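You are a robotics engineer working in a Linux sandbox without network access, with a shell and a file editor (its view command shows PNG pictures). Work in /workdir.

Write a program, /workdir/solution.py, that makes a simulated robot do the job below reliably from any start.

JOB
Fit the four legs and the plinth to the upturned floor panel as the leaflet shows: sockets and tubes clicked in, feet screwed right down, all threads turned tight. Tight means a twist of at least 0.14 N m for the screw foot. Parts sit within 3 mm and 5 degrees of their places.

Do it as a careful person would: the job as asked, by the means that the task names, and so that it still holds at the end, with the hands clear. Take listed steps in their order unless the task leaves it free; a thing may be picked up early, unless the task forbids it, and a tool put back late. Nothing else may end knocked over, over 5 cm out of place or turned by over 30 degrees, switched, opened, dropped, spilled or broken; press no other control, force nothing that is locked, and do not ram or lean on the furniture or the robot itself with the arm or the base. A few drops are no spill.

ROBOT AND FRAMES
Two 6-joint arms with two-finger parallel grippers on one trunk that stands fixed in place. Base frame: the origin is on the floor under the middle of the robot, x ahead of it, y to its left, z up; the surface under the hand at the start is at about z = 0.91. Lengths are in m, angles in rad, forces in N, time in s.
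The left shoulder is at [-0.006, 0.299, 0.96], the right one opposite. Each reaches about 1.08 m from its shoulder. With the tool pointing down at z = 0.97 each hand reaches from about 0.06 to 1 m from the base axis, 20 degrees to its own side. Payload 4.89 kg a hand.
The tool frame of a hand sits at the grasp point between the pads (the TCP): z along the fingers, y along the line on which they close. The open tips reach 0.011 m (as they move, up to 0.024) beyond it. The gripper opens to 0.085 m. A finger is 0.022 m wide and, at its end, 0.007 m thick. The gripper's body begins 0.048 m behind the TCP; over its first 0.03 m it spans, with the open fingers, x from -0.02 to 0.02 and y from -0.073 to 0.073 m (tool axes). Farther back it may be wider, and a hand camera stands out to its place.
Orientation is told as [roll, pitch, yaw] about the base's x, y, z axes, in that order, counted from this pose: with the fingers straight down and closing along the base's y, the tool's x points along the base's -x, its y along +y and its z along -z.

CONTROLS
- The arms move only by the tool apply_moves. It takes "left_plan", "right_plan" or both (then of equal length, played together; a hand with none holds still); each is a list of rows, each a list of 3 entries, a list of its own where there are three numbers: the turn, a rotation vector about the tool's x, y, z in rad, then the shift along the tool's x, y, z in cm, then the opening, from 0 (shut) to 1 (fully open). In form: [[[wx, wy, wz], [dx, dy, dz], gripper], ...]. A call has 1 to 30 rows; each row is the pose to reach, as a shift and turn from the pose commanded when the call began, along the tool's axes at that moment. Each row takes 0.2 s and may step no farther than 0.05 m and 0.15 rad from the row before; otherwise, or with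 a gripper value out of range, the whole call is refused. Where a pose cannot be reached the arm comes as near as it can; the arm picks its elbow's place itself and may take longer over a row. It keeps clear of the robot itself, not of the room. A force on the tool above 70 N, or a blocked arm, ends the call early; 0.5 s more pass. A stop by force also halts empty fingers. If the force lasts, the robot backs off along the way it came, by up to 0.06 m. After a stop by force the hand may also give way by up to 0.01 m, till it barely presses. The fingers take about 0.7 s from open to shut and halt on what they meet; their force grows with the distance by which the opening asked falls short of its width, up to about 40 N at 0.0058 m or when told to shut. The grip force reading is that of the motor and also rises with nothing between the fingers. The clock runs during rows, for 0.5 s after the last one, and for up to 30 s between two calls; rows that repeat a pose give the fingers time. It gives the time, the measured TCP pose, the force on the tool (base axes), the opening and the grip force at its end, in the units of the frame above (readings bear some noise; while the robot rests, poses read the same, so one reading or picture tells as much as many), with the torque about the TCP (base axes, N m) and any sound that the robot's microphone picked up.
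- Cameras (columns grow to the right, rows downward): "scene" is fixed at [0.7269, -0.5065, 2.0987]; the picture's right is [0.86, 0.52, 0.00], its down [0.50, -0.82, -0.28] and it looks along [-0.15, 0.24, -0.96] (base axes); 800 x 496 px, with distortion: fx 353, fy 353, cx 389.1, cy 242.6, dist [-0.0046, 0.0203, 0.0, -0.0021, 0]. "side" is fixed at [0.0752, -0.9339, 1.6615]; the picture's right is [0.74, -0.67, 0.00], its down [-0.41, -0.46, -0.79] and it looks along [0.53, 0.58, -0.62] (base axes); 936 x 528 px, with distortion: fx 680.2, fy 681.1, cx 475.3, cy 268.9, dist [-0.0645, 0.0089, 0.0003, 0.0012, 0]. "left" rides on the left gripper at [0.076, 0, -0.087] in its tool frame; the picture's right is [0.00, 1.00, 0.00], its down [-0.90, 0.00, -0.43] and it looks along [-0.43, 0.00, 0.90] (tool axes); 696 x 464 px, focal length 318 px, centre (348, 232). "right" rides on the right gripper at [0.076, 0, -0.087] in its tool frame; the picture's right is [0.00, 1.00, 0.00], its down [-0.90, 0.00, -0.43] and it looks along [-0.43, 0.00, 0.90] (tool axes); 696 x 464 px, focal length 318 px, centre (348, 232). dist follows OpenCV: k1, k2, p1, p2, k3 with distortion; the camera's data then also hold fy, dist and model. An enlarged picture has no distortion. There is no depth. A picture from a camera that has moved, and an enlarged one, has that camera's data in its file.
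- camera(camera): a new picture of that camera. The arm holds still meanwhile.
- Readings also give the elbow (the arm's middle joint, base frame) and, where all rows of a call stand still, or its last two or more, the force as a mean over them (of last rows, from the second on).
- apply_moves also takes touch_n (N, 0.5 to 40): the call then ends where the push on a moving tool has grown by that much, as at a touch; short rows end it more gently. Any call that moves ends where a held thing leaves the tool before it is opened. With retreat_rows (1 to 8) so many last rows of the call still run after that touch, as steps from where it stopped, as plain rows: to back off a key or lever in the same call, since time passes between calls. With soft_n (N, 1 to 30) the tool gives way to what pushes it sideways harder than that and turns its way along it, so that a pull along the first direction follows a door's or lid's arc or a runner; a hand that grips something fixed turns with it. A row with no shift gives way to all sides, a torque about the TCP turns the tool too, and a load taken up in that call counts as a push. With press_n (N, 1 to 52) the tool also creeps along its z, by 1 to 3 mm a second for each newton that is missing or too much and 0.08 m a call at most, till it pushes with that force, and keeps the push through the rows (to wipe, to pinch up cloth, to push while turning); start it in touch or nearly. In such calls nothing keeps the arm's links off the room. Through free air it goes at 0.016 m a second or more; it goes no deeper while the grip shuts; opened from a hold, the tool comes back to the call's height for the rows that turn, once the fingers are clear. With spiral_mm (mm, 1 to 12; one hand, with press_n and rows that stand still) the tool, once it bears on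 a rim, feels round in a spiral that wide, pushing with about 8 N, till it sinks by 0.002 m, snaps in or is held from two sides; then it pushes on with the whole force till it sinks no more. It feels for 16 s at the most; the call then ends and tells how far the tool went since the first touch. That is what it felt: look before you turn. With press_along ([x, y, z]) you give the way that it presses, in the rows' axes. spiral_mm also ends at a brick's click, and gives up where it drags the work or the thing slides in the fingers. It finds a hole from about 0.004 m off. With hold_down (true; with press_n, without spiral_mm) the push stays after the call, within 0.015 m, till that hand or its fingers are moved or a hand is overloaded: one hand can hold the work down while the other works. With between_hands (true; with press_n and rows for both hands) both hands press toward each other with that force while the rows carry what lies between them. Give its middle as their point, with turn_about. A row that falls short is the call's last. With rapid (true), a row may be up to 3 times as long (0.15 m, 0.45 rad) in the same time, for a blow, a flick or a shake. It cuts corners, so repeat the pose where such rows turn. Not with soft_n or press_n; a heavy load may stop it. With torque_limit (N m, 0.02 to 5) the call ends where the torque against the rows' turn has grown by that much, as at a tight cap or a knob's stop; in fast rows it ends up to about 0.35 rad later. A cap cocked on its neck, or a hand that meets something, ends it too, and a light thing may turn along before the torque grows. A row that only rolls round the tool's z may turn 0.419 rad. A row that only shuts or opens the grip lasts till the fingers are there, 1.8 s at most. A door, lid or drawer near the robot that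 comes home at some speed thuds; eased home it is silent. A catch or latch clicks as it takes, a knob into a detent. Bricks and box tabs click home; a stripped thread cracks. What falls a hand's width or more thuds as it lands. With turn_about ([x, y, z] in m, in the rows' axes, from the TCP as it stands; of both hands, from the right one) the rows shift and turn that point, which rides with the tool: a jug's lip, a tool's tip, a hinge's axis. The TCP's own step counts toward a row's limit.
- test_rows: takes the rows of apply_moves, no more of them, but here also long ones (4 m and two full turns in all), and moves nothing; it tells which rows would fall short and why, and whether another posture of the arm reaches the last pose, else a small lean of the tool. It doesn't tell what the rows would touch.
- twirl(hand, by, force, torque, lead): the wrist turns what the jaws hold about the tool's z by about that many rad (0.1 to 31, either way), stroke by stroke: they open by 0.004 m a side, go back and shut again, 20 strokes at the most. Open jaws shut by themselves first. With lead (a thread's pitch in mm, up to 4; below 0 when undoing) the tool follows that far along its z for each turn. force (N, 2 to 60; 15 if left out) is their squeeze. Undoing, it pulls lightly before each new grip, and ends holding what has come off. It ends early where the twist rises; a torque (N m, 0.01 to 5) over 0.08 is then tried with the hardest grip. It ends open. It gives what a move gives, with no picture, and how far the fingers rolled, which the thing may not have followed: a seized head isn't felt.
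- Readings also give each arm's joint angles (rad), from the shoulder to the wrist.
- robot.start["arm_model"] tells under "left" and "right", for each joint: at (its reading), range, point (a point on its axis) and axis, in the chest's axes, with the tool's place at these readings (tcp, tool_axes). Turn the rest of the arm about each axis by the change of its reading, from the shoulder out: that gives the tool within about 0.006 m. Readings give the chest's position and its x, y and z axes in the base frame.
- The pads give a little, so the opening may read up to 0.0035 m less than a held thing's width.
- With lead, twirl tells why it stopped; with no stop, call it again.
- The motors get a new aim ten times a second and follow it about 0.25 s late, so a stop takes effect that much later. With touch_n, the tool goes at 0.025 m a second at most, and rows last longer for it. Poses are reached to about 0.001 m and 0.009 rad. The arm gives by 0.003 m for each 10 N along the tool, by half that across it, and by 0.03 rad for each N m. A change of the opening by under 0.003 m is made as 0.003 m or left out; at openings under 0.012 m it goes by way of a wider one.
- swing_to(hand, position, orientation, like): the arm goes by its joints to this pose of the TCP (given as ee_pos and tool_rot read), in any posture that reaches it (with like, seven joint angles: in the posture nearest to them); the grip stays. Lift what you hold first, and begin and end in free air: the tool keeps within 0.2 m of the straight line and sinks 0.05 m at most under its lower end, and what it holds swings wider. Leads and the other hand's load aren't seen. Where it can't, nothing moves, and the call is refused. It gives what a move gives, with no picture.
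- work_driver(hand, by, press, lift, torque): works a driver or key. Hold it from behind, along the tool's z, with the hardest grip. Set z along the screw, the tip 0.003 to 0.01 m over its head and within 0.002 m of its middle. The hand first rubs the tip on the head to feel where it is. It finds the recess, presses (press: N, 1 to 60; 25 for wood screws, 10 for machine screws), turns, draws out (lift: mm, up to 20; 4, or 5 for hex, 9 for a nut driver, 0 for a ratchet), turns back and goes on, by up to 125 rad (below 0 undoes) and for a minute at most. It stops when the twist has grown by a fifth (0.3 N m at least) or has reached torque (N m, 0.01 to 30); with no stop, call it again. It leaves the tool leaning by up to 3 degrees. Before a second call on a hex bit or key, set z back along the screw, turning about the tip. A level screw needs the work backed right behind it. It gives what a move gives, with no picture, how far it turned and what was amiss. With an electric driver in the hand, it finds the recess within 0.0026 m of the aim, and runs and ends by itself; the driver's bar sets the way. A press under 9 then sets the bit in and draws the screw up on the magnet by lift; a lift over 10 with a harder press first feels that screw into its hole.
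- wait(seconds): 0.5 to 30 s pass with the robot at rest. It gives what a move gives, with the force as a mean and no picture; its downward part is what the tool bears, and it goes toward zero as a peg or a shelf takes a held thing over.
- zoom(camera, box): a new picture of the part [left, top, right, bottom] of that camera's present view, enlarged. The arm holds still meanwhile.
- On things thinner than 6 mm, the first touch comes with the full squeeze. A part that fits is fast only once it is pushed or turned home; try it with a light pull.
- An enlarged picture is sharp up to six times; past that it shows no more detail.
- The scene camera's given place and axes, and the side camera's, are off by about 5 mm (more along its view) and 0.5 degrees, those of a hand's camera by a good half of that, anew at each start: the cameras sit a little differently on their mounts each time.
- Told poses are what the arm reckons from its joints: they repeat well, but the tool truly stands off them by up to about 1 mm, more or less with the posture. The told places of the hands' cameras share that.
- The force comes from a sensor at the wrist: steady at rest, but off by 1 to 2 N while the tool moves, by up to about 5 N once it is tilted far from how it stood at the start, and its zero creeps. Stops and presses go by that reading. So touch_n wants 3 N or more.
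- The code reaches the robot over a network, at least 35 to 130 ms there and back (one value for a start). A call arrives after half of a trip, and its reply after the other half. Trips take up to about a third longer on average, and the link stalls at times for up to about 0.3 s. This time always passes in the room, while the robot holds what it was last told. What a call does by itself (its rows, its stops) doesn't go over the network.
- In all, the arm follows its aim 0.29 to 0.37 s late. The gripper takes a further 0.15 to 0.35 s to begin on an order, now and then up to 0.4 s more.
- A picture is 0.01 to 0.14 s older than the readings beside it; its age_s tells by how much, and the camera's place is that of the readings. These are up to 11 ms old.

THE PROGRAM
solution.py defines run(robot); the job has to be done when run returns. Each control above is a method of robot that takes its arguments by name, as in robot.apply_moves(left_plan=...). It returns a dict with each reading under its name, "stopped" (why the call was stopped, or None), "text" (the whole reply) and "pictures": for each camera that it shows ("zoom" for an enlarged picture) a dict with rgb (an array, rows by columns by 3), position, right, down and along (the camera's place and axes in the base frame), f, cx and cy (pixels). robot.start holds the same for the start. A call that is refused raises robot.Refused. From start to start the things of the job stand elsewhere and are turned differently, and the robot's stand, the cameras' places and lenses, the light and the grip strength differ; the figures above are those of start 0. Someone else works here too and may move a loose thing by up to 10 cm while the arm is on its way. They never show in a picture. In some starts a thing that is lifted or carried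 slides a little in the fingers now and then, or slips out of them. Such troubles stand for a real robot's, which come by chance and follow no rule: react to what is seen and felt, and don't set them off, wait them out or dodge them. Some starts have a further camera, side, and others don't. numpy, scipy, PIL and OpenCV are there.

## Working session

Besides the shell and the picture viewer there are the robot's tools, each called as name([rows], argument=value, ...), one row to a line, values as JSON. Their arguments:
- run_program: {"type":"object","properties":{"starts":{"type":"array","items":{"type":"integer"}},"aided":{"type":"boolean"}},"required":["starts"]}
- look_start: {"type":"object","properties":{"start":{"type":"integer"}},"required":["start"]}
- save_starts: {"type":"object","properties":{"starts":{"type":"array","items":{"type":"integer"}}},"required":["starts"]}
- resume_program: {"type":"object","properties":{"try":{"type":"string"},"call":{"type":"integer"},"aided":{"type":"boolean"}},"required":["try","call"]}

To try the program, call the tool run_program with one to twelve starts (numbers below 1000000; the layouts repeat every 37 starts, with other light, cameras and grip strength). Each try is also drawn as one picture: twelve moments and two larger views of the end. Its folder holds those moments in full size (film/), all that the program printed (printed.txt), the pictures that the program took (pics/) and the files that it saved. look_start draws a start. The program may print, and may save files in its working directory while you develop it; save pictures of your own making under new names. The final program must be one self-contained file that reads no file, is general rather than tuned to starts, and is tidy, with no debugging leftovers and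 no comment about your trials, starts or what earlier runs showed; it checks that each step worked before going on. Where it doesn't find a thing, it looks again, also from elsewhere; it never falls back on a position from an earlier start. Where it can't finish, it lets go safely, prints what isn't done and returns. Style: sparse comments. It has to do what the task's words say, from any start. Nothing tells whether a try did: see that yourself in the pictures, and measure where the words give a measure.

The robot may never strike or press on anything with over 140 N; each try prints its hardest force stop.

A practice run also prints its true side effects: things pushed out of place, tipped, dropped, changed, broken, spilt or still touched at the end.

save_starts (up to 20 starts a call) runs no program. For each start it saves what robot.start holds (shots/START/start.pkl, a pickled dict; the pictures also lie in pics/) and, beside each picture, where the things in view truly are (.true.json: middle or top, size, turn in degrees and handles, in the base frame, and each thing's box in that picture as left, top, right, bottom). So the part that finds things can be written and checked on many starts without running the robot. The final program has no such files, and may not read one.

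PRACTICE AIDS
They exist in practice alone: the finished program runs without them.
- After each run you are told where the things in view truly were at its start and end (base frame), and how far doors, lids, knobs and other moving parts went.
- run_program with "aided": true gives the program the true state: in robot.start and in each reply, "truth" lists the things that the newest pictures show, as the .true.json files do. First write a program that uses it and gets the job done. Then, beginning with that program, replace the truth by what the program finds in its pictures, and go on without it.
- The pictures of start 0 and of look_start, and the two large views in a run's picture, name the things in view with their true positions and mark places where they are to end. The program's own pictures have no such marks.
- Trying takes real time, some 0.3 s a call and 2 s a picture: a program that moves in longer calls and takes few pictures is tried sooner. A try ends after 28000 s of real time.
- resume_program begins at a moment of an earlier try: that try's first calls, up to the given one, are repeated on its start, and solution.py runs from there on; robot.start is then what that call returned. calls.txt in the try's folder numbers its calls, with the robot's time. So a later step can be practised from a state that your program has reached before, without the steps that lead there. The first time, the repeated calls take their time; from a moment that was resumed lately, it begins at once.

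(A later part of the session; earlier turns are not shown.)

```bash
cd /workdir; cat src/a_geometry.py src/b_arms.py
```

```text
"""Fits sockets, tubes, plinth and feet to the upturned floor panel, in the leaflet's order."""
import itertools
from functools import cached_property

import cv2
import numpy as np
from scipy.spatial.transform import Rotation

EX, EY, EZ = np.eye(3)
rad = np.radians
norm = np.linalg.norm


class Mishap(Exception):
    """A step that did not work and may be tried again."""


# ---------------------------------------------------------------- geometry

def unit(v):
    return v / np.maximum(norm(v, axis=-1, keepdims=True), 1e-12)


def pose(p=(0, 0, 0), R=np.eye(3)):
    p = np.asarray(p, float)
    T = np.zeros(np.broadcast_shapes(p.shape[:-1], R.shape[:-2]) + (4, 4))
    T[..., :3, :3], T[..., :3, 3], T[..., 3, 3] = R, p, 1
    return T


def turn(axis, angle=1.0):
    v = np.asarray(angle, float)[..., None] * axis
    return pose(R=Rotation.from_rotvec(v.reshape(-1, 3)).as_matrix().reshape(v.shape + (3,)))


def along(axis, distance):
    return pose(np.asarray(distance, float)[..., None] * axis)


def inv(T):
    return np.linalg.inv(T)


def place(T, points):
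    return points @ np.swapaxes(T[..., :3, :3], -1, -2) + T[..., None, :3, 3]


def rotvec(T):
    return Rotation.from_matrix(T[..., :3, :3]).as_rotvec()


def axes(z, x):
    y = unit(np.cross(z, x))
    return np.stack(np.broadcast_arrays(np.cross(y, unit(z)), y, unit(z)), -1)


def heading(angle):
    return np.stack([np.cos(angle), np.sin(angle), np.zeros_like(angle)], -1)


def leaning(tilt, azimuth):
    return np.sin(tilt)[..., None] * heading(azimuth) + np.cos(tilt)[..., None] * EZ


def level(T):
    return pose(T[:3, 3]) @ turn(EZ, np.arctan2(T[1, 0], T[0, 0]))


def grid(*ranges):
    return np.stack(np.meshgrid(*ranges, indexing='ij'), -1).reshape(-1, len(ranges)).astype(float)


def span(half, step):
    n = round(half / step)
    return np.arange(-n, n + 1) * step


class Solid:
    """A box (three half sizes) or an upright cylinder (radius, half height)."""

    def __init__(self, centre, half):
        self.centre, self.half = np.array(centre, float), np.array(half, float)
        if len(half) == 3:
            self.corners = self.centre + grid([-1, 1], [-1, 1], [-1, 1]) * self.half
        else:
            rim = heading(np.arange(32) * np.pi / 16) * half[0] * 1.003
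            self.corners = self.centre + np.r_[rim - half[1] * EZ, rim + half[1] * EZ]

    def distance(self, points):
        x, y, z = (np.abs(points[..., i] - self.centre[i]) for i in range(3))
        sides = [q - h for q, h in zip((x, y, z) if len(self.half) == 3 else (np.sqrt(x * x + y * y), z), self.half)]
        return np.sqrt(sum(np.maximum(q, 0) ** 2 for q in sides)) + np.minimum(np.maximum.reduce(sides), 0)


class Shape:
    """Solids to keep clear of, convex pieces to be seen, and the tone that they are told by."""

    def __init__(self, name, solids, tone='dark', pieces=None, mouths=(), facing=0):
        self.name, self.solids, self.tone, self.facing = name, solids, tone, facing
        self.mouths = [Shape('mouth', [Solid((0, 0, z), (r, 0))], 'hole', facing=1 if z else -1) for r, z in mouths]
        self.pieces = pieces or [s.corners for s in solids]
        self.corners = np.concatenate(self.pieces)
        self.middle = (self.corners.min(0) + self.corners.max(0)) / 2
        self.height = self.corners[:, 2].max()

    def distance(self, points):
        return np.min([s.distance(points) for s in self.solids], 0)

    @cached_property
    def balls(self):
        balls = []
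        for s in self.solids:
            r = min(s.half.min(), 0.008)
            sizes = s.half[[0, 0, 1]] if len(s.half) == 2 else s.half
            points = s.centre + grid(*[np.linspace(r - h, h - r, 1 + int(min(h, 0.1) / 0.008)) for h in sizes])
            points = np.unique(points[s.distance(points) < -0.6 * r].round(5), axis=0)
            balls.append(np.c_[points, np.full(len(points), r)])
        return np.concatenate(balls)


class Body:
    def __init__(self, shape, T):
        self.shape, self.T = shape, T
        self.score = 0

    @property
    def middle(self):
        return place(self.T, self.shape.middle[None])[0]

    def distance(self, points):
        return self.shape.distance(place(inv(self.T), points))


def turned(name, *sections, mouths=()):
    return Shape(name, [Solid((0, 0, (a + b) / 2), (r, (b - a) / 2)) for r, a, b in sections], mouths=mouths)


def clip_pieces(side):
    arc = heading(rad(np.linspace(-130, 130, 14)))
    ring = [np.array([d * r + z * EZ for d in arc[i:i + 2] for r in (0.0172, 0.021) for z in (-0.008, 0.008)])
            for i in range(13)]
    mount = [Solid((0.036, 0, 0), (0.016, 0.006, 0.006)), Solid((0.0525, 0, 0), (0.0015, 0.020, 0.014))]
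    return [piece + side * CLIP_Y * EY + CLIP_Z * EZ for piece in ring + [s.corners for s in mount]]


# Parts have their origin at the end that goes in first. The panel's origin is the middle of its
# top, x towards FRONT. The plinth's lies under the point between its clips, x towards its board.
TABLE_Z, TRAY_Z, PANEL_Z = 0.910, 0.919, 0.937
HOLES = np.array([(x, y, 0) for x in (0.0448, -0.1055) for y in (0.130, -0.130)])
CLIP_Y, CLIP_Z, BOARD_X, BOARD_TOP = 0.130, 0.0705, 0.062, 0.145
SOCKET = turned('socket', (0.0071, 0, 0.012), (0.028, 0.012, 0.017), (0.02075, 0.017, 0.043), mouths=[(0.0161, 0.043)])
TUBE = turned('tube', (0.0155, 0, 0.114), mouths=[(0.012, 0), (0.012, 0.114)])
FOOT = turned('foot', (0.01165, 0, 0.020), (0.01575, 0.020, 0.037), (0.024, 0.037, 0.051))
PARTS = (SOCKET, TUBE, FOOT)
SEAT = {SOCKET: -0.0105, TUBE: 0.006, FOOT: 0.0995}
THREAD, PITCH = 0.0093, 0.003
PANEL = Shape('panel', [Solid((0, 0, -0.009), (0.150, 0.182, 0.009))], 'grey')
BORE = Shape('hole', [Solid((0, 0, 0), (0.0075, 0))], 'hole')
BORES = Shape('holes', [Solid(h, (0.0075, 0)) for h in HOLES], 'hole')
BOARD = Shape('board', [Solid((BOARD_X, 0, BOARD_TOP / 2), (0.008, 0.2, BOARD_TOP / 2))], 'grey')
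CLIP = {side: Shape('clip', [Solid((0, side * CLIP_Y, CLIP_Z), (0.0205, 0.008)),
                             Solid((0.036, side * CLIP_Y, CLIP_Z), (0.018, 0.006, 0.006))], pieces=clip_pieces(side))
        for side in (1, -1)}
PLINTH = (BOARD, CLIP[1], CLIP[-1])
TRAY = Shape('tray', [Solid((0, 0, -0.0045), (0.1675, 0.4, 0.0045))]
             + [Solid((x, y, 0.009), (0.025, 0.08, 0.009)) for x in (0.123, -0.098) for y in (0.305, -0.305)]
             + [Solid((0.012, y, 0.011), (0.011, 0.011)) for y in (0.26, 0.35, -0.26, -0.35)], 'wood')
LEAFLET = Shape('leaflet', [Solid((0.01, 0, 0.145), (0.02, 0.22, 0.155))], 'grey')
SHELF = Body(Shape('shelf', [Solid((0, 0, 0), (0.2, 0.6, 0.05))], 'wood'), pose((0, 0, 0.80)))
UNSEEN = Body(Shape('unseen', [Solid((0, 0, 0), (0.5, 1, 0.08))]), pose((0.85, 0, 0.99)))


# ---------------------------------------------------------------- arms

SHOULDER = np.array([0.06, -0.42, 0.96])
UPPER_ARM, FOREARM, WRIST_SIDE, WRIST_OUT, WRIST_TO_TCP = 0.425, 0.392, 0.134, 0.1, 0.242
JOINT_LOW = np.array([-1.4, -1.0, 0.14, -1.0, 0.25, -3.02])
JOINT_HIGH = np.array([1.6, 1.9, 2.75, 4.6, 2.85, 3.02])
FULL_GAP = 0.085


def tip_reach(gap):
    return np.interp(gap, [0.02, 0.041, 0.049, 0.061, 0.072, 0.085], [0.0245, 0.023, 0.022, 0.019, 0.016, 0.011])


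def finger_balls(gap, side):
    tip, inner = tip_reach(gap), gap / 2
    pad = [(inner + 0.002, tip - d, 0.002) for d in (0.002, 0.010, 0.019, 0.028, 0.036)]
    back = [(inner + 0.005, tip - 0.002, 0.002)] + [(inner + 0.0115, tip - d, 0.002) for d in (0.008, 0.020, 0.032)]
    links = [(inner + 0.022, tip - 0.050, 0.010), (inner / 2 + 0.040, -0.072, 0.011)]
    return np.array([(x, side * y, z, r) for y, z, r in pad + back for x in (-0.009, 0, 0.009)]
                    + [(x, side * y, z, r) for y, z, r in links for x in (-0.009, 0.009)])


def hand_balls(gap):
    palm = [(x, y, -0.061, 0.013) for x in (-0.009, 0.009) for y in (-0.03, -0.01, 0.01, 0.03)]
    palm += [(x, side * (gap / 2 + y), z, 0.006) for x in (-0.013, 0, 0.013) for side in (1, -1) for y, z in ((0.004, -0.034), (0, -0.044))]
    body = [(0, 0, -0.112, 0.041)] + [(0, 0, -z, 0.046) for z in (0.145, 0.18, 0.21, 0.245, 0.27)]
    camera = [(0.082, y, -0.096, 0.028) for y in (-0.008, 0.008)] + [(0.055, 0, -0.12, 0.022)]
    return np.r_[finger_balls(gap, 1), finger_balls(gap, -1), palm + body + camera]


class Arm:
    def __init__(self, name, reading):
        self.name, self.side = name, 1 if name == 'left' else -1
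        self.mirror = np.array([1, -self.side, 1])
        self.shoulder = SHOULDER * self.mirror
        self.opening, self.load, self.width, self.lens = FULL_GAP, [], 0, np.zeros(6)
        self.read(reading)

    def read(self, reading):
        R = Rotation.from_euler('xyz', reading[self.name + '_tool_rot']).as_matrix() * [-1, 1, -1]
        self.T = pose(reading[self.name + '_ee_pos'], R)
        self.gap = reading[self.name + '_finger_gap']
        self.force = np.array(reading[self.name + '_wrist_force'])
        self.torque = np.array(reading[self.name + '_wrist_torque'])

    def solve(self, T):
        """The joint angles for tool poses, and whether these are within reach."""
        x, z, p = (T[..., :3, i] * self.mirror for i in (0, 2, 3))
        wrist = p - WRIST_TO_TCP * z - SHOULDER
        far = np.maximum(np.hypot(wrist[..., 0], wrist[..., 1]), WRIST_SIDE)
        pan = np.arctan2(wrist[..., 1], wrist[..., 0]) - np.arcsin(WRIST_SIDE / far)
        ahead = heading(pan)
        pitch = np.arctan2(-(z * ahead).sum(-1), -z[..., 2])
        out = np.cos(pitch)[..., None] * ahead - np.sin(pitch)[..., None] * EZ
        wrist = wrist - WRIST_OUT * out
        u, v = (wrist * ahead).sum(-1), wrist[..., 2]
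        elbow = np.arccos(np.clip((u * u + v * v - UPPER_ARM ** 2 - FOREARM ** 2) / (2 * UPPER_ARM * FOREARM), -1, 1))
        lift = np.arctan2(u, v) - np.arctan2(FOREARM * np.sin(elbow), UPPER_ARM + FOREARM * np.cos(elbow))
        swing = np.arccos(np.clip((z * np.cross(EZ, ahead)).sum(-1), -1, 1))
        roll = np.arctan2(-(np.cross(z, out) * x).sum(-1), -(out * x).sum(-1))
        q = np.stack([pan, lift, elbow, lift + elbow - pitch, swing, roll], -1)
        return q, ((q > JOINT_LOW) & (q < JOINT_HIGH)).all(-1)

    def forward(self, q):
        """The tool poses for joint angles, and balls that fill the arm's links."""
        pan, lift, elbow, bend, swing, roll = np.moveaxis(q, -1, 0)
        across, pitch = heading(pan + np.pi / 2), lift + elbow - bend
        joint = SHOULDER + UPPER_ARM * leaning(lift, pan)
        end = joint + FOREARM * leaning(lift + elbow, pan)
        out = leaning(pitch + np.pi / 2, pan)
        wrist = end + WRIST_SIDE * across + WRIST_OUT * out
        z = np.cos(swing)[..., None] * across - np.sin(swing)[..., None] * leaning(pitch, pan)
        x = -np.cos(roll)[..., None] * out - np.sin(roll)[..., None] * np.cross(z, out)
        links = [(SHOULDER + 0.138 * across, joint + 0.138 * across, 0.068, 6), (joint, joint, 0.075, 1),
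                 (joint, end, 0.052, 9), (end - 0.015 * across, end + 0.09 * across, 0.05, 4),
                 (wrist - 0.125 * out, wrist - 0.04 * out, 0.05, 3)]
        balls = [np.concatenate([(a + t * (b - a)) * self.mirror, np.full(pan.shape + (1,), r)], -1)
                 for a, b, r, n in links for t in np.linspace(0, 1, n)]
        return pose((wrist + WRIST_TO_TCP * z) * self.mirror, axes(z * self.mirror, x * self.mirror)), np.stack(balls, -2)

    def balls(self, T, gap, load=()):
        local = np.concatenate([hand_balls(gap)] + [np.c_[place(b.T, b.shape.balls[:, :3]), b.shape.balls[:, 3]] for b in load])
        hand = np.concatenate([place(T, local[:, :3]), np.broadcast_to(local[:, 3:], T.shape[:-2] + (len(local), 1))], -1)
        return hand, self.forward(self.solve(T)[0])[1]

    def bulk(self, T=None):
        return np.concatenate(self.balls(self.T if T is None else T, self.gap, self.load))

    def clearance(self, T, gap, bodies, bulk=None, load=()):
        """The least distance to the bodies, the table and the other arm's bulk; -1 out of reach."""
        shape, T = T.shape[:-2], T.reshape(-1, 4, 4)
        result = np.full(len(T), -1.0)
        within = np.flatnonzero(self.solve(T)[1])
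        for part in np.array_split(within, 1 + len(within) // 400) if len(within) else ():
            hand, links = self.balls(T[part], gap, load)
            balls = np.concatenate([hand, links], 1)
            low, high = (balls[..., :3] - balls[..., 3:]).min(0) - 0.03, (balls[..., :3] + balls[..., 3:]).max(0) + 0.03
            least = np.where(balls[..., 0] > 0.3, balls[..., 2] - TABLE_Z - balls[..., 3], 1).min(1)
            least = np.minimum(least, ball_gap(hand[:, hand[0, :, 3] > 0.02], links[:, :15]))
            for body in bodies:
                corners = place(body.T, body.shape.corners)
                near = balls[:, ((high > corners.min(0)) & (low < corners.max(0))).all(1)]
                if near.size:
                    least = np.minimum(least, (body.distance(near[..., :3]) - near[..., 3]).min(1))
            if bulk is not None:
                near = ((high[:, None] > bulk[:, :3] - bulk[:, 3:]) & (low[:, None] < bulk[:, :3] + bulk[:, 3:])).all(2)
                if near.any():
                    least = np.minimum(least, ball_gap(balls[:, near.any(1)], bulk[None, near.any(0)]) - 0.005)
            result[part] = np.minimum(least, 0.03)
        return result.reshape(shape)

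    def trace(self, waypoints):
        """Rows for a way that is straight in the joints between the waypoints."""
        q = self.solve(np.array(waypoints))[0]
        fine = np.concatenate([np.linspace(a, b, 60) for a, b in zip(q, q[1:])])
        T = self.forward(fine)[0]
        steps = inv(T[:-1]) @ T[1:]
        rows = np.r_[0, np.cumsum(np.maximum(norm(steps[:, :3, 3], axis=1) / 0.046, norm(rotvec(steps), axis=1) / 0.135))]
        marks = np.linspace(0, rows[-1], 2 * max(1, int(np.ceil(rows[-1]))) + 1)
        return self.forward(np.stack([np.interp(marks, rows, joint) for joint in fine.T], -1))[0]

    def raised(self, T, height):
        """The pose that much higher, drawn towards the shoulder as far as the reach asks."""
        inward = unit((self.shoulder - T[:3, 3]) * [1, 1, 0])
        options = along(inward, np.arange(0, 0.3, 0.015)) @ along(EZ, height) @ T
        return options[self.solve(options)[1].argmax()]

    @property
    def rest(self):
        return pose((0.36, 0.56 * self.side, 1.26), axes(-EZ, -EX))


def ball_gap(a, b):
    pa, pb = a[..., :3], b[..., :3]
    square = (pa * pa).sum(-1)[..., None] + (pb * pb).sum(-1)[..., None, :] - 2 * pa @ np.swapaxes(pb, -1, -2)
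    return (np.sqrt(np.maximum(square, 0)) - a[..., 3:] - b[..., None, :, 3]).min((-1, -2))


def line(a, b, step=0.04, angle=0.13):
    change = inv(a) @ b
    count = max(norm(change[:3, 3]) / step, norm(rotvec(change)) / angle, 1)
    t = np.linspace(0, 1, int(np.ceil(count)) + 1)[1:]
    return a @ along(change[:3, 3], t) @ turn(rotvec(change), t)
```

```bash
cd /workdir; cat src/d_cell.py src/e_survey.py
```

```text
# ---------------------------------------------------------------- moving and looking

class Cell:
    """The robot and what is known of its surroundings."""

    def __init__(self, robot):
        self.robot = robot
        self.arms = [Arm(name, robot.start) for name in ('left', 'right')]
        self.fixed_cameras = [name for name in ('scene', 'side') if name in robot.start['pictures']]
        self.furniture = [SHELF]
        self.panel = self.plinth = None
        self.loose, self.disturbed, self.tried = [], [], []
        self.fitted = {shape: set() for shape in PARTS}
        self.secured = set()
        self.plinth_fitted = False
        self.sounds = ''

    def other(self, arm):
        return self.arms[arm is self.arms[0]]

    def seat(self, shape, hole):
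        return self.panel @ pose(HOLES[hole] + SEAT[shape] * EZ)

    def legs(self, skip=()):
        return [Body(shape, self.seat(shape, hole)) for shape in PARTS for hole in self.fitted[shape]
                if (shape, hole) not in skip]

    def plinth_bodies(self):
        T = self.panel @ along(EX, HOLES[0, 0]) if self.plinth_fitted else self.plinth
        return [] if T is None else [Body(shape, T) for shape in PLINTH]

    def bodies(self, skip=()):
        if self.panel is None:
            return self.furniture + [UNSEEN]
        known = self.furniture + [Body(PANEL, self.panel)] + self.legs(skip) + self.loose + self.plinth_bodies()
        return [b for b in known if b not in skip and b.shape not in skip]

    def play(self, plans, **options):
        """Runs tool poses for one or both arms; tells why they were stopped, if they were."""
        done, count = 0, len(next(iter(plans.values())))
        while done < count:
            changes = {arm: inv(arm.T) @ np.asarray(poses[done:done + 30]) for arm, poses in plans.items()}
            angles = np.max([norm(rotvec(c), axis=1) for c in changes.values()], 0)
            rows = max(1, np.argmax(np.r_[angles > 2.7, True]))
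            arguments = {arm.name + '_plan': [[rotvec(T).tolist(), (100 * T[:3, 3]).tolist(), min(arm.opening / FULL_GAP, 1)]
                                              for T in c[:rows]] for arm, c in changes.items()}
            try:
                reply = self.robot.apply_moves(**arguments, **options)
            except self.robot.Refused as refusal:
                raise Mishap(f'a move was refused: {refusal}')
            self.note(reply)
            if reply['stopped']:
                return reply['stopped']
            done += rows
        return None

    def note(self, reply):
        for arm in self.arms:
            arm.read(reply)
        self.sounds += ' '.join(text for text in reply['text'].splitlines() if 'heard' in text)

    def move(self, arm, T, step=0.04, **options):
        return self.play({arm: line(arm.T, T, step)}, **options)

    def grip(self, opening, *arms):
        for arm in arms:
            arm.opening = float(opening)
        self.play({arm: [arm.T] for arm in arms})

    def route(self, arm, goal, skip=()):
        bodies, bulk = self.bodies(skip), self.other(arm).bulk()
        gap = arm.gap if arm.load else max(arm.gap, arm.opening)

        def room(T):
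            return arm.clearance(T, gap, bodies, bulk, arm.load)

        ends = np.array([arm.T, goal])
        margins = np.minimum(room(ends) - 0.002, 0.02)
        if margins[1] < -0.5:
            return None
        heights = (0, 0.05, 0.11, 0.18, 0.26)
        ways = [[arm.T] + [arm.raised(T, h) for T, h in zip(ends, pair) if h] + [goal]
                for pair in sorted(itertools.product(heights, heights), key=sum)]
        ways += [[arm.T, arm.raised(arm.T, h), pose((x, y * arm.side, 1.28), arm.rest[:3, :3]), arm.raised(goal, h), goal]
                 for h in (0.06, 0.15) for x, y in ((0.5, 0.3), (0.5, 0.05), (0.36, 0.56))]
        for wanted in (0.02, 0.008):
            for way in ways:
                T = arm.trace(way)
                away = norm(T[:, None, :3, 3] - ends[:, :3, 3], axis=2)
                if (room(T[1:]) >= np.minimum((margins + 0.15 * away).min(1), wanted)[1:]).all():
                    return T[2::2]
        return None

    def travel(self, arm, goal, skip=()):
        for _ in range(3):
            rows = self.route(arm, goal, skip)
            if rows is None and self.clear_away(self.other(arm)):
                rows = self.route(arm, goal, skip)
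            if rows is None:
                raise Mishap(f'no free way for the {arm.name} hand')
            stopped = self.play({arm: rows})
            if stopped:
                raise Mishap(f'the {arm.name} hand was stopped on its way: {stopped}')
            miss = inv(goal) @ arm.T
            if norm(miss[:3, 3]) < 0.008 and norm(rotvec(miss)) < 0.04:
                return
        raise Mishap(f'the {arm.name} hand did not get to its place')

    def clear_away(self, arm):
        if arm.load or norm(arm.T[:3, 3] - arm.rest[:3, 3]) < 0.02:
            return False
        rows = self.route(arm, arm.rest)
        return rows is not None and not self.play({arm: rows})

    def picture(self, arm):
        return Picture(self.robot.camera(camera=arm.name)['pictures'][arm.name], arm, self.other(arm))

    def overview(self):
        return [Picture(self.robot.camera(camera=name)['pictures'][name]) for name in self.fixed_cameras]

    def look(self, arm, target, offset, across=None, pitch=0.2):
        """A picture of the target from about that offset, its long side best along across."""
        inward = unit((arm.shoulder - target) * [1, 1, 0])
        g = grid(np.arange(0, 0.36, 0.03), [0, 0.04, 0.09, -0.04], np.arange(24) * np.pi / 12)
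        eyes = target + offset + g[:, :1] * inward + g[:, 1:2] * EZ
        cameras = pose(eyes, axes(target - eyes, heading(g[:, 2]))) @ turn(EX, -pitch)
        tools = cameras @ inv(CAMERA)
        q, within = arm.solve(tools)
        cost = 12 * (g[:, 0] + np.abs(g[:, 1])) + 0.25 * np.abs(q - arm.solve(arm.T)[0]).max(1) + 2 * (1 + tools[:, 2, 2])
        if across is not None:
            cost += 2 * (1 - np.abs(cameras[:, :3, 0] @ across))
        order = [i for i in np.argsort(cost) if within[i]]
        other = self.other(arm)
        room = arm.clearance(tools[order], max(arm.gap, arm.opening), self.bodies(), other.bulk(None if other.load else other.rest), arm.load)
        if not (room > 0.02).any():
            return None
        self.travel(arm, tools[order[np.argmax(room > 0.02)]])
        return self.picture(arm)

    def views(self, arm, target, offsets, **options):
        pictures = [self.look(arm, target, np.array(offset), **options) for offset in offsets]
        return [p for p in pictures if p]

    def watch(self, arm, points, bulk, side_on, hiding):
        """Two pictures of the points from different sides, clear of the other arm's bulk."""
        target, other = points.mean(0), self.other(arm)
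        g = grid(np.arange(24) * np.pi / 12, rad([42, 58]), [0.19, 0.26])
        eyes = target + g[:, 2:] * leaning(g[:, 1], g[:, 0])
        rays = (points + np.linspace(0.03, 0.9, 22)[:, None, None, None] * (eyes[:, None] - points)).reshape(-1, 3)
        hand = other.balls(other.T, other.gap)[0]
        hand = hand[hand[:, 3] > 0.005]
        blocked = (norm(rays[:, None] - hand[:, :3], axis=2) < hand[:, 3] + 0.004).any(1)
        for body in hiding:
            blocked |= body.distance(rays) < 0.002
        hidden = blocked.reshape(22, len(eyes), -1).any(0).mean(1)
        i, roll = (grid(range(len(eyes)), np.arange(18) * np.pi / 9)).T
        i = i.astype(int)
        tools = pose(eyes[i], axes(target - eyes[i], heading(roll))) @ turn(EX, -0.2) @ inv(CAMERA)
        q, within = arm.solve(tools)
        cost = 5 * hidden[i] + 8 * g[i, 2] + 1 + tools[:, 2, 2] + np.where(within, 0, np.inf)
        cost[within] += np.where(arm.clearance(tools[within], max(arm.gap, arm.opening), self.bodies(), bulk) > 0.018, 0, np.inf)
        bearing, pictures = heading(g[i, 0]), []
        liking = 2 * (1 - np.abs(bearing @ side_on))
        for _ in range(6):
            total = cost + liking + 0.3 * np.abs(q - arm.solve(arm.T)[0]).max(1)
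            best = total.argmin()
            if total[best] == np.inf or len(pictures) == 2:
                break
            cost[i == i[best]] = np.inf
            if self.route(arm, tools[best]) is not None:
                self.travel(arm, tools[best])
                pictures.append(self.picture(arm))
                liking = 3 * (bearing @ bearing[best]) ** 2
        return pictures

    def locate_panel(self):
        """Finds the panel and calibrates the hand cameras on it."""
        for arm in self.arms:
            self.clear_away(arm)
        middle = pose((0.68, 0, PANEL_Z))
        overview = self.overview()
        for attempt in range(3):
            pictures = self.views(self.arms[attempt % 2], middle[:3, 3], [(-0.2, 0, 0.45)], across=EY) if attempt else overview[:1]
            panel, score = find_panel(pictures, middle, 0.3, np.pi / 2)
            if score < 0.4:
                continue
            pictures = []
            for arm in self.arms:
                self.clear_away(self.other(arm))
                for azimuth, back, height in ((0, 0.2, 0.24), (0, 0.06, 0.30), (1.4, 0.08, 0.26), (-1.4, 0.08, 0.26)):
                    ahead = heading(azimuth * arm.side)
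                    pictures += self.views(arm, panel[:3, 3] - 0.03 * EX, [height * EZ - back * ahead], across=np.cross(EZ, ahead), pitch=0.1)
            panel, _ = find_panel(pictures, panel, 0.03, 0.1)
            panel = max((panel, panel @ turn(EZ, np.pi)), key=lambda T: blue_bar(pictures, T))
            panel, agreement = calibrate(pictures, panel)
            if agreement > 0.5:
                self.panel = panel
                self.furniture.append(Body(LEAFLET, find_leaflet(overview, panel)))
                return pictures + overview
        raise Mishap('the panel was not found')


# ---------------------------------------------------------------- keeping track of things

class Surveyor(Cell):
    """Finds the things of the job and follows them when they move."""

    def arm_for(self, point):
        return self.arms[int(point[1] < 0)]

    def scenery(self, *skip):
        """All known bodies as they hide things in a picture, with what the hands hold."""
        held = [Body(b.shape, arm.T @ b.T) for arm in self.arms for b in arm.load if b not in skip]
        return self.bodies(skip + (SHELF,)) + held

    def ground_views(self, centre):
        arm = self.arm_for(centre)
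        self.clear_away(self.other(arm))
        offsets = [(-0.17, 0, 0.33), (0, 0.15 * arm.side, 0.33), (0.12, 0, 0.33), (0, -0.17 * arm.side, 0.33)]
        return self.views(arm, centre * [1, 1, 0] + PANEL_Z * EZ, offsets, across=EX)

    def plinth_views(self, arm, centre):
        self.clear_away(self.other(arm))
        return self.views(arm, centre, [(-0.28, 0.1 * arm.side, 0.28), (-0.05, 0.22 * arm.side, 0.3)])

    def take_stock(self):
        panel_views = self.locate_panel()
        middle, sides, plinth_views = self.panel[:3, 3], [], []
        self.furniture.append(UNSEEN)
        for arm in self.arms[::-1]:
            sides.append(self.ground_views(middle + 0.35 * arm.side * EY))
            plinth_views += self.plinth_views(arm, middle + [0.27, 0.04, 0.05])
        self.furniture[-1] = Body(TRAY, find_tray(sides[0] + sides[1], self.panel))
        near = pose(middle * [1, 1, 0] + [0.3, 0, TRAY_Z])
        plinth, agreement = find_plinth(plinth_views + panel_views[0:8:4], near, 0.22, self.scenery())
        self.plinth = plinth if agreement > 0.2 else None
        for arm, pictures in zip(self.arms[::-1], sides):
            self.list_parts(pictures, middle + 0.38 * arm.side * EY)

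    def list_parts(self, pictures, centre, half=(0.28, 0.21)):
        self.loose = [b for b in self.loose if (np.abs(b.middle - centre)[:2] > half).any()]
        for score, part in find_parts(pictures, centre, half, self.scenery()) if len(pictures) > 1 else ():
            if score > 0.7:
                part.score = score
                self.loose.append(part)
        ranked = sorted(self.loose, key=lambda b: -b.score)
        self.loose = [b for shape in PARTS for b in [b for b in ranked if b.shape is shape][:self.lacking(shape)]]
        log('listed', centre, found=[(b.shape.name, round(b.score, 2)) for b in self.loose])

    def lacking(self, shape):
        return len(HOLES) - len(self.fitted[shape]) - sum(b.shape is shape for arm in self.arms for b in arm.load)

    def look_over(self, centre, half=(0.2, 0.2)):
        self.list_parts(self.ground_views(centre), centre, half)

    def update_stock(self, shape):
        """Looks again where something went amiss, and all over the table if no such part is known."""
        while self.disturbed:
            self.look_over(self.disturbed.pop())
        for x, y in ((0, 0.36), (0, -0.36), (0, 0), (0.3, 0.36), (0.3, -0.36), (0.3, 0), (0, -0.7)):
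            if any(b.shape is shape for b in self.loose):
                return
            self.look_over(self.panel[:3, 3] + [x, y, 0], (0.28, 0.21))
        if not any(b.shape is shape for b in self.loose):
            raise Mishap(f'no {shape.name} was found')

    def doubt(self, part, why):
        self.disturbed.append(part.middle)
        return Mishap(f'a {part.shape.name} {why}')

    def inspect(self, arm, part):
        """Measures a loose part from nearby."""
        pictures = self.views(arm, part.middle, [(-0.1, 0, 0.18), (0, -0.11 * arm.side, 0.18)])
        others = self.scenery(part)
        seen, agreement = fit_part(pictures, part, others)
        if part.shape is TUBE:
            ringed, clear = by_rings(pictures, seen, others)
            if clear > 0.03:
                seen, agreement = fit_part(pictures, ringed, others, (0.003, 0.002, 0.002))
        log('inspect', part.shape.name, agreement, 1e3 * (seen.middle - part.middle), body=seen)
        if agreement < 0.45:
            raise self.doubt(part, 'is no longer where it was')
        part.T = seen.T

    def follow_panel(self, pictures):
        panel, agreement = fit(pictures, [PANEL, BORES], self.panel, (0.006, 0.006, 0, 0, 0, 0.02), self.scenery(PANEL, TRAY))
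        log('panel', agreement, 1e3 * (panel - self.panel)[:2, 3])
        if agreement > 0.45:
            self.panel = panel

    def follow_leg(self, pictures, hole):
        """Shifts the panel to where the top of that leg is seen; gives how much too high this is, or None."""
        self.follow_panel(pictures)
        stack = [shape for shape in PARTS if hole in self.fitted[shape]]
        shape, T = (stack[-1], self.seat(stack[-1], hole)) if stack else (BORE, self.panel @ pose(HOLES[hole]))
        others = self.scenery(PANEL, TRAY, *[(s, hole) for s in stack])
        seen, agreement = max((fit(pictures, [shape], along(EZ, height) @ T, (0.005, 0.005, 0.003 if shape is FOOT else 0.0007, 0, 0, 0),
                                   others, (0.008, 0.005, 0.003, 0.002, 0.0015))
                               for height in ((0, THREAD / 2, THREAD) if shape is FOOT else (0,))), key=lambda f: f[1])
        log('target', agreement, 1e3 * (seen - T)[:3, 3])
        if agreement < 0.35:
            return None
        self.panel = pose((seen - T)[:3, 3] * [1, 1, 0]) @ self.panel
        return (seen - T)[2, 3]

    def check_leg(self, hole):
        """Looks at a leg from two sides; gives the arm nearest to it and how much too high its top is."""
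        for _ in range(2):
            top = self.seat(FOOT if hole in self.fitted[TUBE] else TUBE, hole)[:3, 3]
            arm = self.arm_for(top)
            self.clear_away(self.other(arm))
            height = self.follow_leg(self.views(arm, top + 0.02 * EZ, [(-0.16, 0, 0.16), (-0.02, 0.16 * arm.side, 0.16)]), hole)
            if height is not None:
                return arm, height
            self.refind_panel()
        raise Mishap('a leg is not as it should be')

    def refind_panel(self):
        middle = self.panel[:3, 3]
        arm = next((a for a in (self.arm_for(middle), *self.arms) if not a.load), self.arms[0])
        pictures = self.views(arm, middle, [(-0.15, 0, 0.42), (0, 0.12 * arm.side, 0.40)], across=EY)
        panel, score = find_panel(pictures, self.panel, 0.12, 0.6)
        if score < 0.3:
            raise Mishap('the panel is not where it was')
        self.panel = panel
        self.follow_panel(pictures)
```

```bash
cd /workdir; cat src/f_parts.py
```

```text
# ---------------------------------------------------------------- sockets, tubes and feet

TOP = pose(R=axes(-EZ, EX))
SPINS = turn(EZ, np.arange(24) * np.pi / 12)
GIVE = np.array([0.00015, 0.00015, 0.0003])
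ENTRY = {SOCKET: 0.0105, TUBE: 0.0265, FOOT: 0.0205}
RESTING_TILTS = {SOCKET: (25, 100), TUBE: (0, 90), FOOT: (0, 78)}


class Hold:
    """A round stretch of a part by which the pads can take it.

    A grip is a row of: lean, height and offset in the part's frame, spin about its axis,
    spare opening, and sideways shift of the open hand.
    """

    def __init__(self, shape, width, low, high):
        self.shape, self.width, self.low, self.high = shape, width, low, high

    def tool(self, grips):
        return along(EZ, grips[..., 1]) @ along(EX, grips[..., 2]) @ turn(EY, grips[..., 0]) @ TOP

    def cost(self, grips):
        G, tip, length = self.tool(grips), tip_reach(self.width), self.high - self.low
        axis = place(inv(G), np.linspace(self.low, self.high, 60)[:, None] * EZ)
        held = (np.abs(axis[..., 0]) < 0.0095) & (np.abs(tip - 0.018 - axis[..., 2]) < 0.017)
        contact = held.mean(1) * length
        x, z = ((axis[..., i] * held).sum(1) / held.sum(1).clip(1) for i in (0, 2))
        balls = hand_balls(self.width + 0.004)
        room = (self.shape.distance(place(G, balls[:, :3])) - balls[:, 3]).min(1)
        cost = 60 * (0.022 - contact).clip(0) + 80 * np.abs(x) + 90 * (z - tip + 0.013).clip(0) + 400 * (z - tip + 0.004).clip(0)
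        return np.where((contact > min(0.009, 0.8 * length)) & (np.abs(x) < 0.005) & (room > 0.0015), cost, np.inf)

    @cached_property
    def grips(self):
        heights = np.arange(self.low - 0.024, self.high + 0.024, 0.008 if self.shape is TUBE else 0.003)
        grips = grid(rad(np.arange(-180, 180, 15)), heights, span(0.02, 0.004), [0], [0.016], [0])
        return grips[self.cost(grips) < np.inf]


HOLD = {SOCKET: Hold(SOCKET, 0.0415, 0.018, 0.043), TUBE: Hold(TUBE, 0.031, 0.045, 0.114), FOOT: Hold(FOOT, 0.048, 0.037, 0.051)}
SPARE_HOLD = {SOCKET: Hold(SOCKET, 0.056, 0.012, 0.017), TUBE: Hold(TUBE, 0.031, 0.012, 0.114), FOOT: Hold(FOOT, 0.0315, 0.02, 0.037)}


def strain(arm, T):
    """How near the joints come to their ends."""
    q = arm.solve(T)[0]
    return (1 - np.minimum(q - JOINT_LOW, JOINT_HIGH - q) / 0.4).clip(0).sum(-1)


class Fitter(Surveyor):
    """Picks up parts and sets them in."""

    def room(self, arm, T, gap, skip=(), load=()):
        other = self.other(arm)
        return arm.clearance(T, gap, self.bodies(skip), other.bulk(None if other.load else other.rest), load)

    def placing(self, arm, held, width, targets, margin=0.0):
        """The best of the target poses for a held part, and its cost."""
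        T = targets @ inv(held.T)
        room = self.room(arm, T, width + 0.016)
        good = room > margin
        for way, load in ((T[good] @ along(EZ, -0.05), ()), (along(EZ, 0.06) @ T[good], [held])):
            room[good] = np.minimum(room[good], self.room(arm, way, width + 0.016, load=load))
        wrist = np.abs(arm.solve(T)[0][:, 4:] - [np.pi / 2, 0]).sum(1)
        cost = strain(arm, T) + 60 * (0.015 - room).clip(0) + 0.15 * wrist + 0.4 * np.arccos(-T[:, 2, 2].clip(-1, 1))
        cost[(room <= margin) | (T[:, 2, 2] > 0.3 - 60 * margin)] = np.inf
        return targets[cost.argmin()], cost.min()

    def picking(self, arm, part, hold, grips, crowding=True):
        """The tool poses for these grips, and their cost."""
        T = part.T @ turn(EZ, grips[:, 3]) @ hold.tool(grips) @ along(EY, grips[:, 5])
        play = grips[:, 4] / 2 - np.abs(grips[:, 5])
        cost = (0.6 * np.arccos(-T[:, 2, 2].clip(-1, 1)) + 1.5 * np.abs(T[:, 2, 1]) + strain(arm, T)
                + 80 * (0.009 - play).clip(0) + 600 * (0.003 - play).clip(0) + 60 * np.abs(grips[:, 5]))
        cost[(T[:, 2, 2] > -0.3) | ~arm.solve(T)[1] | ~arm.solve(along(EZ, 0.05) @ T)[1]] = np.inf
        for failed in self.tried:
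            cost += 1.5 * np.exp(-norm(T[:, :3, 3] - failed[:3, 3], axis=1) / 0.03 - norm(T[:, :3, :3] - failed[:3, :3], axis=(1, 2)))
        for spare in np.unique(grips[:, 4]) if crowding else ():
            i = np.flatnonzero((grips[:, 4] == spare) & (cost < np.inf))
            room = np.min([self.room(arm, T[i] @ along(EZ, -back), hold.width + gap, [part]) - 0.03 * back
                           for back, gap in ((0, 0), (0, spare), (0.015, spare), (0.05, spare))], 0)
            cost[i] += 200 * (0.006 - room).clip(0) + 1500 * (0.001 - room).clip(0)
        return T, cost

    def plan_pick(self, arm, part, hole):
        """The best grip by which the part can be taken and then set in or laid down, and its cost."""
        hold, targets = self.hold_and_targets(part.shape, hole)
        usable = hold.grips[(targets @ hold.tool(hold.grips)[:, None])[..., 2, 2].min(1) < 0.1]
        grips = (usable[:, None] + np.arange(24)[:, None] * np.pi / 12 * np.eye(6)[3]).reshape(-1, 6)
        firmness = np.repeat(hold.cost(usable), 24)
        bound = firmness + self.picking(arm, part, hold, grips, crowding=False)[1]
        cost, order = np.full(len(grips), np.inf), np.argsort(bound)[:np.isfinite(bound).sum()]
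        for batch in np.array_split(order, 1 + len(order) // 300):
            if len(batch) and bound[batch[0]] < cost.min() + 1.5:
                cost[batch] = firmness[batch] + self.picking(arm, part, hold, grips[batch])[1]

        def placing_cost(grip):
            return self.placing(arm, Body(part.shape, inv(hold.tool(grip))), hold.width, targets, 0.003)[1]

        starts = {}
        for i in np.argsort(cost)[:min(80, np.isfinite(cost).sum())]:
            kind = round(grips[i, 0], 1), round(grips[i, 1] / 0.024)
            if kind not in starts:
                later = placing_cost(grips[i])
                starts[kind] = cost[i] + later, later, grips[i]
        best, random = (None, np.inf), np.random.default_rng(0)
        for total, later, grip in sorted(starts.values(), key=lambda start: start[0])[:3]:
            best = min(best, (grip, total), key=lambda plan: plan[1])
            for scale in (1, 0.6, 0.3) if 1.2 < total < best[1] + 4 else ():
                tries = grip + scale * random.normal(size=(70, 6)) * [0.04, 0.002, 0.0015, 0.08, 0.006, 0.0015]
                tries[:, 4] = (tries[:, 4] / 0.004).round().clip(1, 5) * 0.004
                tries[0] = grip
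                costs = hold.cost(tries) + self.picking(arm, part, hold, tries)[1] + later
                grip = tries[costs.argmin()]
                best = min(best, (grip, costs.min() - later + placing_cost(grip)), key=lambda plan: plan[1])
        return best

    def seats(self, shape, hole):
        return self.seat(shape, hole) @ SPINS

    def resting_places(self, shape, tilts):
        """Poses of the part lying or standing on the middle of the panel."""
        g = grid([-0.03], [0, 0.05, -0.05], np.arange(12) * np.pi / 6, rad(np.r_[tilts, np.negative(tilts)]))
        T = turn(EZ, g[:, 2]) @ turn(EY, g[:, 3]) @ pose(-shape.middle)
        T = self.panel @ pose(np.c_[g[:, :2], -place(T, shape.corners)[..., 2].min(1)]) @ T
        balls = place(T, shape.balls[:, :3])
        return T[np.min([b.distance(balls).min(1) for b in self.loose + self.legs() + [SHELF]], 0) > 0.022]

    def hold_and_targets(self, shape, hole):
        if hole is None:
            return SPARE_HOLD[shape], self.resting_places(shape, RESTING_TILTS[shape][1:])
        return HOLD[shape], self.seats(shape, hole)

    def choose(self, shape):
        """The next part, its arm and its hole; no hole where it has to be laid down first."""
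        parts = [b for b in self.loose if b.shape is shape]
        holes = [h for h in range(len(HOLES)) if h not in self.fitted[shape]]
        options = []
        for extra, own, rank in ((0, True, 0), (0.5, True, 1), (1, False, 0), (1.5, False, 1), (2, True, None), (3, False, None)):
            for part in parts:
                arm = self.arm_for(part.middle) if own else self.other(self.arm_for(part.middle))
                ranked = sorted(holes, key=lambda h: -self.seat(shape, h)[:2, 3] @ [0.5, arm.side])
                if rank is None or rank < len(holes):
                    hole = None if rank is None else ranked[rank]
                    options.append((self.plan_pick(arm, part, hole)[1] + extra, part, arm, hole))
                    if options[-1][0] < 2.5:
                        break
            if min(option[0] for option in options) < 4.5 + extra:
                break
        cost, part, arm, hole = min(options, key=lambda option: option[0])
        if cost > 16:
            raise self.doubt(part, 'cannot be gripped')
        return part, arm, hole

    def pick(self, arm, part, hole):
        shape = part.shape
        self.clear_away(self.other(arm))
        self.inspect(arm, part)
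        grip, cost = self.plan_pick(arm, part, hole)
        if cost > 14:
            raise Mishap(f'a {shape.name} cannot be gripped as it lies')
        hold = self.hold_and_targets(shape, hole)[0]
        T = self.picking(arm, part, hold, grip[None], crowding=False)[0][0]
        log('plan', cost, np.degrees(np.arccos(-T[2, 2])), np.degrees(grip[0]), 1e3 * grip[[1, 2, 4, 5]])
        arm.opening = hold.width + grip[4]
        self.travel(arm, T @ along(EZ, -0.05))
        picture = self.picture(arm)
        seen, agreement = fit_part([picture], part, self.scenery(part), (0.004, 0.003, 0.002))
        shift = norm(np.cross(seen.middle - part.middle, unit(part.middle - picture.eye)))
        log('before', agreement, 1e3 * shift)
        self.tried.append(T)
        if agreement < 0.4 or shift > 0.004:
            raise self.doubt(part, 'is not where it was')
        stopped = self.move(arm, T, 0.01, touch_n=6)
        if stopped and norm((T - arm.T)[:3, 3]) > 0.004:
            log('short', 1e3 * (T - arm.T)[:3, 3])
            raise self.doubt(part, 'could not be reached')
        if stopped:
            self.move(arm, along(EZ, 0.002) @ arm.T)
        self.grip(0, arm)
        log('gripped', 1e3 * arm.gap, stopped=stopped)
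        if abs(arm.gap - hold.width) > 0.004:
            raise self.doubt(part, 'was not gripped')
        self.loose.remove(part)
        self.tried.pop()
        arm.load, arm.width = [Body(shape, inv(hold.tool(grip)))], hold.width
        self.move(arm, along(EZ, 0.05) @ arm.T, 0.02)
        self.check_load(arm)

    def check_load(self, arm):
        if arm.load and abs(arm.gap - arm.width) > 0.004:
            name, arm.load = arm.load[0].shape.name, []
            self.disturbed.append(arm.T[:3, 3])
            raise Mishap(f'a {name} slipped from the fingers')

    def measure_load(self, arm, pictures):
        """Finds how the part sits between the pads, where it can only slide and swivel."""
        held = arm.load[0]
        others, spread = self.scenery(held, PANEL, TRAY), (0.005, 0.002, 0.005, 0.005, 0.15, 0.005)
        fits = [fit(pictures, [held.shape], arm.T @ turn(EY, swivel) @ held.T, spread, others, (0.008, 0.005, 0.003, 0.002, 0.0015), arm.T)
                for swivel in (0, 0.15, -0.15, 0.4, -0.4)]
        T, agreement = max(fits, key=lambda f: f[1])
        change = inv(arm.T) @ T @ inv(held.T)
        log('in hand', agreement, 1e3 * change[:3, 3], np.degrees(rotvec(change)), body=Body(held.shape, T))
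        if agreement > 0.35:
            held.T = inv(arm.T) @ T
        return agreement > 0.35

    def line_up(self, arm, hole):
        """Brings the held part over its hole, watched by the other hand; gives the pose in which it is seated."""
        held = arm.load[0]
        entry = ENTRY[held.shape]
        for _ in range(3):
            seat, cost = self.placing(arm, held, arm.width, self.seats(held.shape, hole))
            if cost == np.inf:
                raise Mishap(f'the {held.shape.name} cannot be set in as it is held')
            spin, before, T = inv(self.seat(held.shape, hole)) @ seat, held.T, seat @ inv(held.T)
            self.travel(arm, along(EZ, entry + 0.02) @ T)
            self.check_load(arm)
            bulk = np.concatenate([arm.bulk(way) for way in (arm.T, T, T @ along(EZ, -0.05))])
            points = seat[:3, 3] + (entry + np.array([0, 0.025, 0.05]))[:, None, None] * EZ + 0.015 * heading(np.arange(4) * np.pi / 2)
            hiding = self.legs([(shape, hole) for shape in PARTS]) + self.plinth_bodies()[:1]
            pictures = self.watch(self.other(arm), points.reshape(-1, 3), bulk, T[:3, 1], hiding)
            measured = self.measure_load(arm, pictures)
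            height = self.follow_leg(pictures, hole)
            self.check_load(arm)
            if height is None:
                self.refind_panel()
            elif measured and norm(rotvec(inv(before) @ held.T)) < 0.2:
                seat = along(EZ, height) @ self.seat(held.shape, hole) @ spin
                self.move(arm, along(EZ, entry + 0.008) @ seat @ inv(held.T), 0.015)
                return seat
        raise Mishap(f'the {held.shape.name} cannot be lined up with its hole')

    def insert(self, arm, hole):
        """Lowers the held part into its hole until it stands there; gives the force reading in free air."""
        held = arm.load[0]
        entry, bottom = ENTRY[held.shape], THREAD * (held.shape is FOOT)
        for _ in range(3):
            seat, free = self.line_up(arm, hole), arm.force
            for force in (4, 10, None):
                if force:
                    self.move(arm, along(EZ, bottom - 0.004) @ seat @ inv(held.T), 0.002, touch_n=force)
                else:
                    self.play({arm: [arm.T] * 3}, press_n=10, spiral_mm=4, press_along=(-arm.T[2, :3]).tolist())
                self.check_load(arm)
                offset = (arm.T @ held.T - seat)[:3, 3]
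                log('lowered', str(force), 1e3 * offset, arm.force - free)
                if offset[2] < (bottom + 0.004 if force == 4 else entry - 0.005):
                    self.panel = pose(offset * [1, 1, 0]) @ self.panel
                    return free
            self.move(arm, along(EZ, 0.02) @ arm.T)
        raise Mishap(f'the {held.shape.name} does not go into its hole')

    def bear(self, arm, force, free, extra=0.0):
        """Moves by the arm's give so that it presses down with that force; free is the reading in free air."""
        R = arm.T[:3, :3]
        change = -(force - (arm.force - free)[2]) * EZ
        self.move(arm, pose(R @ (GIVE * (R.T @ change)) - extra * EZ) @ arm.T, 0.003)

    def click(self, arm, free, forces):
        """Presses down harder and harder until a snap is heard, and lets up."""
        self.sounds = ''
        for force in forces:
            self.bear(arm, force, free, 0.001)
            log('press', force, arm.force - free, 1e3 * arm.T[2, 3], sounds=self.sounds)
            if 'snap' in self.sounds:
                break
        self.bear(arm, 1, free)
        return 'snap' in self.sounds

    def let_go(self, arm):
        arm.load = []
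        self.grip(arm.gap + 0.016, arm)
        self.move(arm, arm.T @ along(EZ, -0.05), 0.025)

    def press_home(self, shape, hole):
        """Presses a part that stands in its hole down by its rim, with the fingertips."""
        gap = HOLD[shape].width - 0.010
        arm = self.check_leg(hole)[0]
        tilts = rad(np.array([0, 10, -10, 20, -20]))
        T = self.seats(shape, hole) @ along(EZ, shape.height) @ (turn(EY, tilts) @ TOP @ along(EZ, -tip_reach(gap)))[:, None]
        hover = along(EZ, 0.012) @ T
        cost = np.where(np.minimum(self.room(arm, hover, gap), self.room(arm, T, gap, [(shape, hole)])) > 0.003,
                        strain(arm, hover) + 3 * np.abs(tilts)[:, None] + 0.1 * np.abs(arm.solve(T)[0][..., 5]), np.inf)
        if cost.min() == np.inf:
            return False
        best = np.unravel_index(cost.argmin(), cost.shape)
        arm.opening = gap
        self.travel(arm, hover[best])
        free = arm.force
        self.move(arm, along(EZ, -0.004) @ T[best], 0.003, touch_n=5)
        clicked = self.click(arm, free, (45, 60, 60))
        low = (arm.T - T[best])[2, 3] < 0.0015 + 0.011 * abs(np.sin(tilts[best[0]]))
        log('pressed home', 1e3 * (arm.T - T[best])[2, 3])
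        self.move(arm, along(EZ, 0.04) @ arm.T)
        return clicked or low

    def lay_down(self, arm):
        held = arm.load[0]
        self.clear_away(self.other(arm))
        places = self.resting_places(held.shape, RESTING_TILTS[held.shape])
        for height in (0, 0.008, 0.02):
            target, cost = self.placing(arm, held, arm.width, along(EZ, height) @ places)
            if cost < np.inf:
                break
        else:
            raise Mishap(f'there is no place to lay the {held.shape.name} down')
        self.travel(arm, along(EZ, 0.03) @ target @ inv(held.T))
        self.check_load(arm)
        self.move(arm, along(EZ, -0.004 - height) @ target @ inv(held.T), 0.003, touch_n=3)
        self.let_go(arm)
        self.disturbed.append(target[:3, 3])

    def fit_next(self, shape):
        """Takes a part of that shape to a free hole."""
        self.update_stock(shape)
        part, arm, hole = self.choose(shape)
        self.pick(arm, part, hole)
        if hole is None:
            return self.lay_down(arm)
        free = self.insert(arm, hole)
        if shape is not FOOT and self.click(arm, free, (32, 48, 50)):
            self.secured.add((shape, hole))
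        self.fitted[shape].add(hole)
        self.let_go(arm)
```

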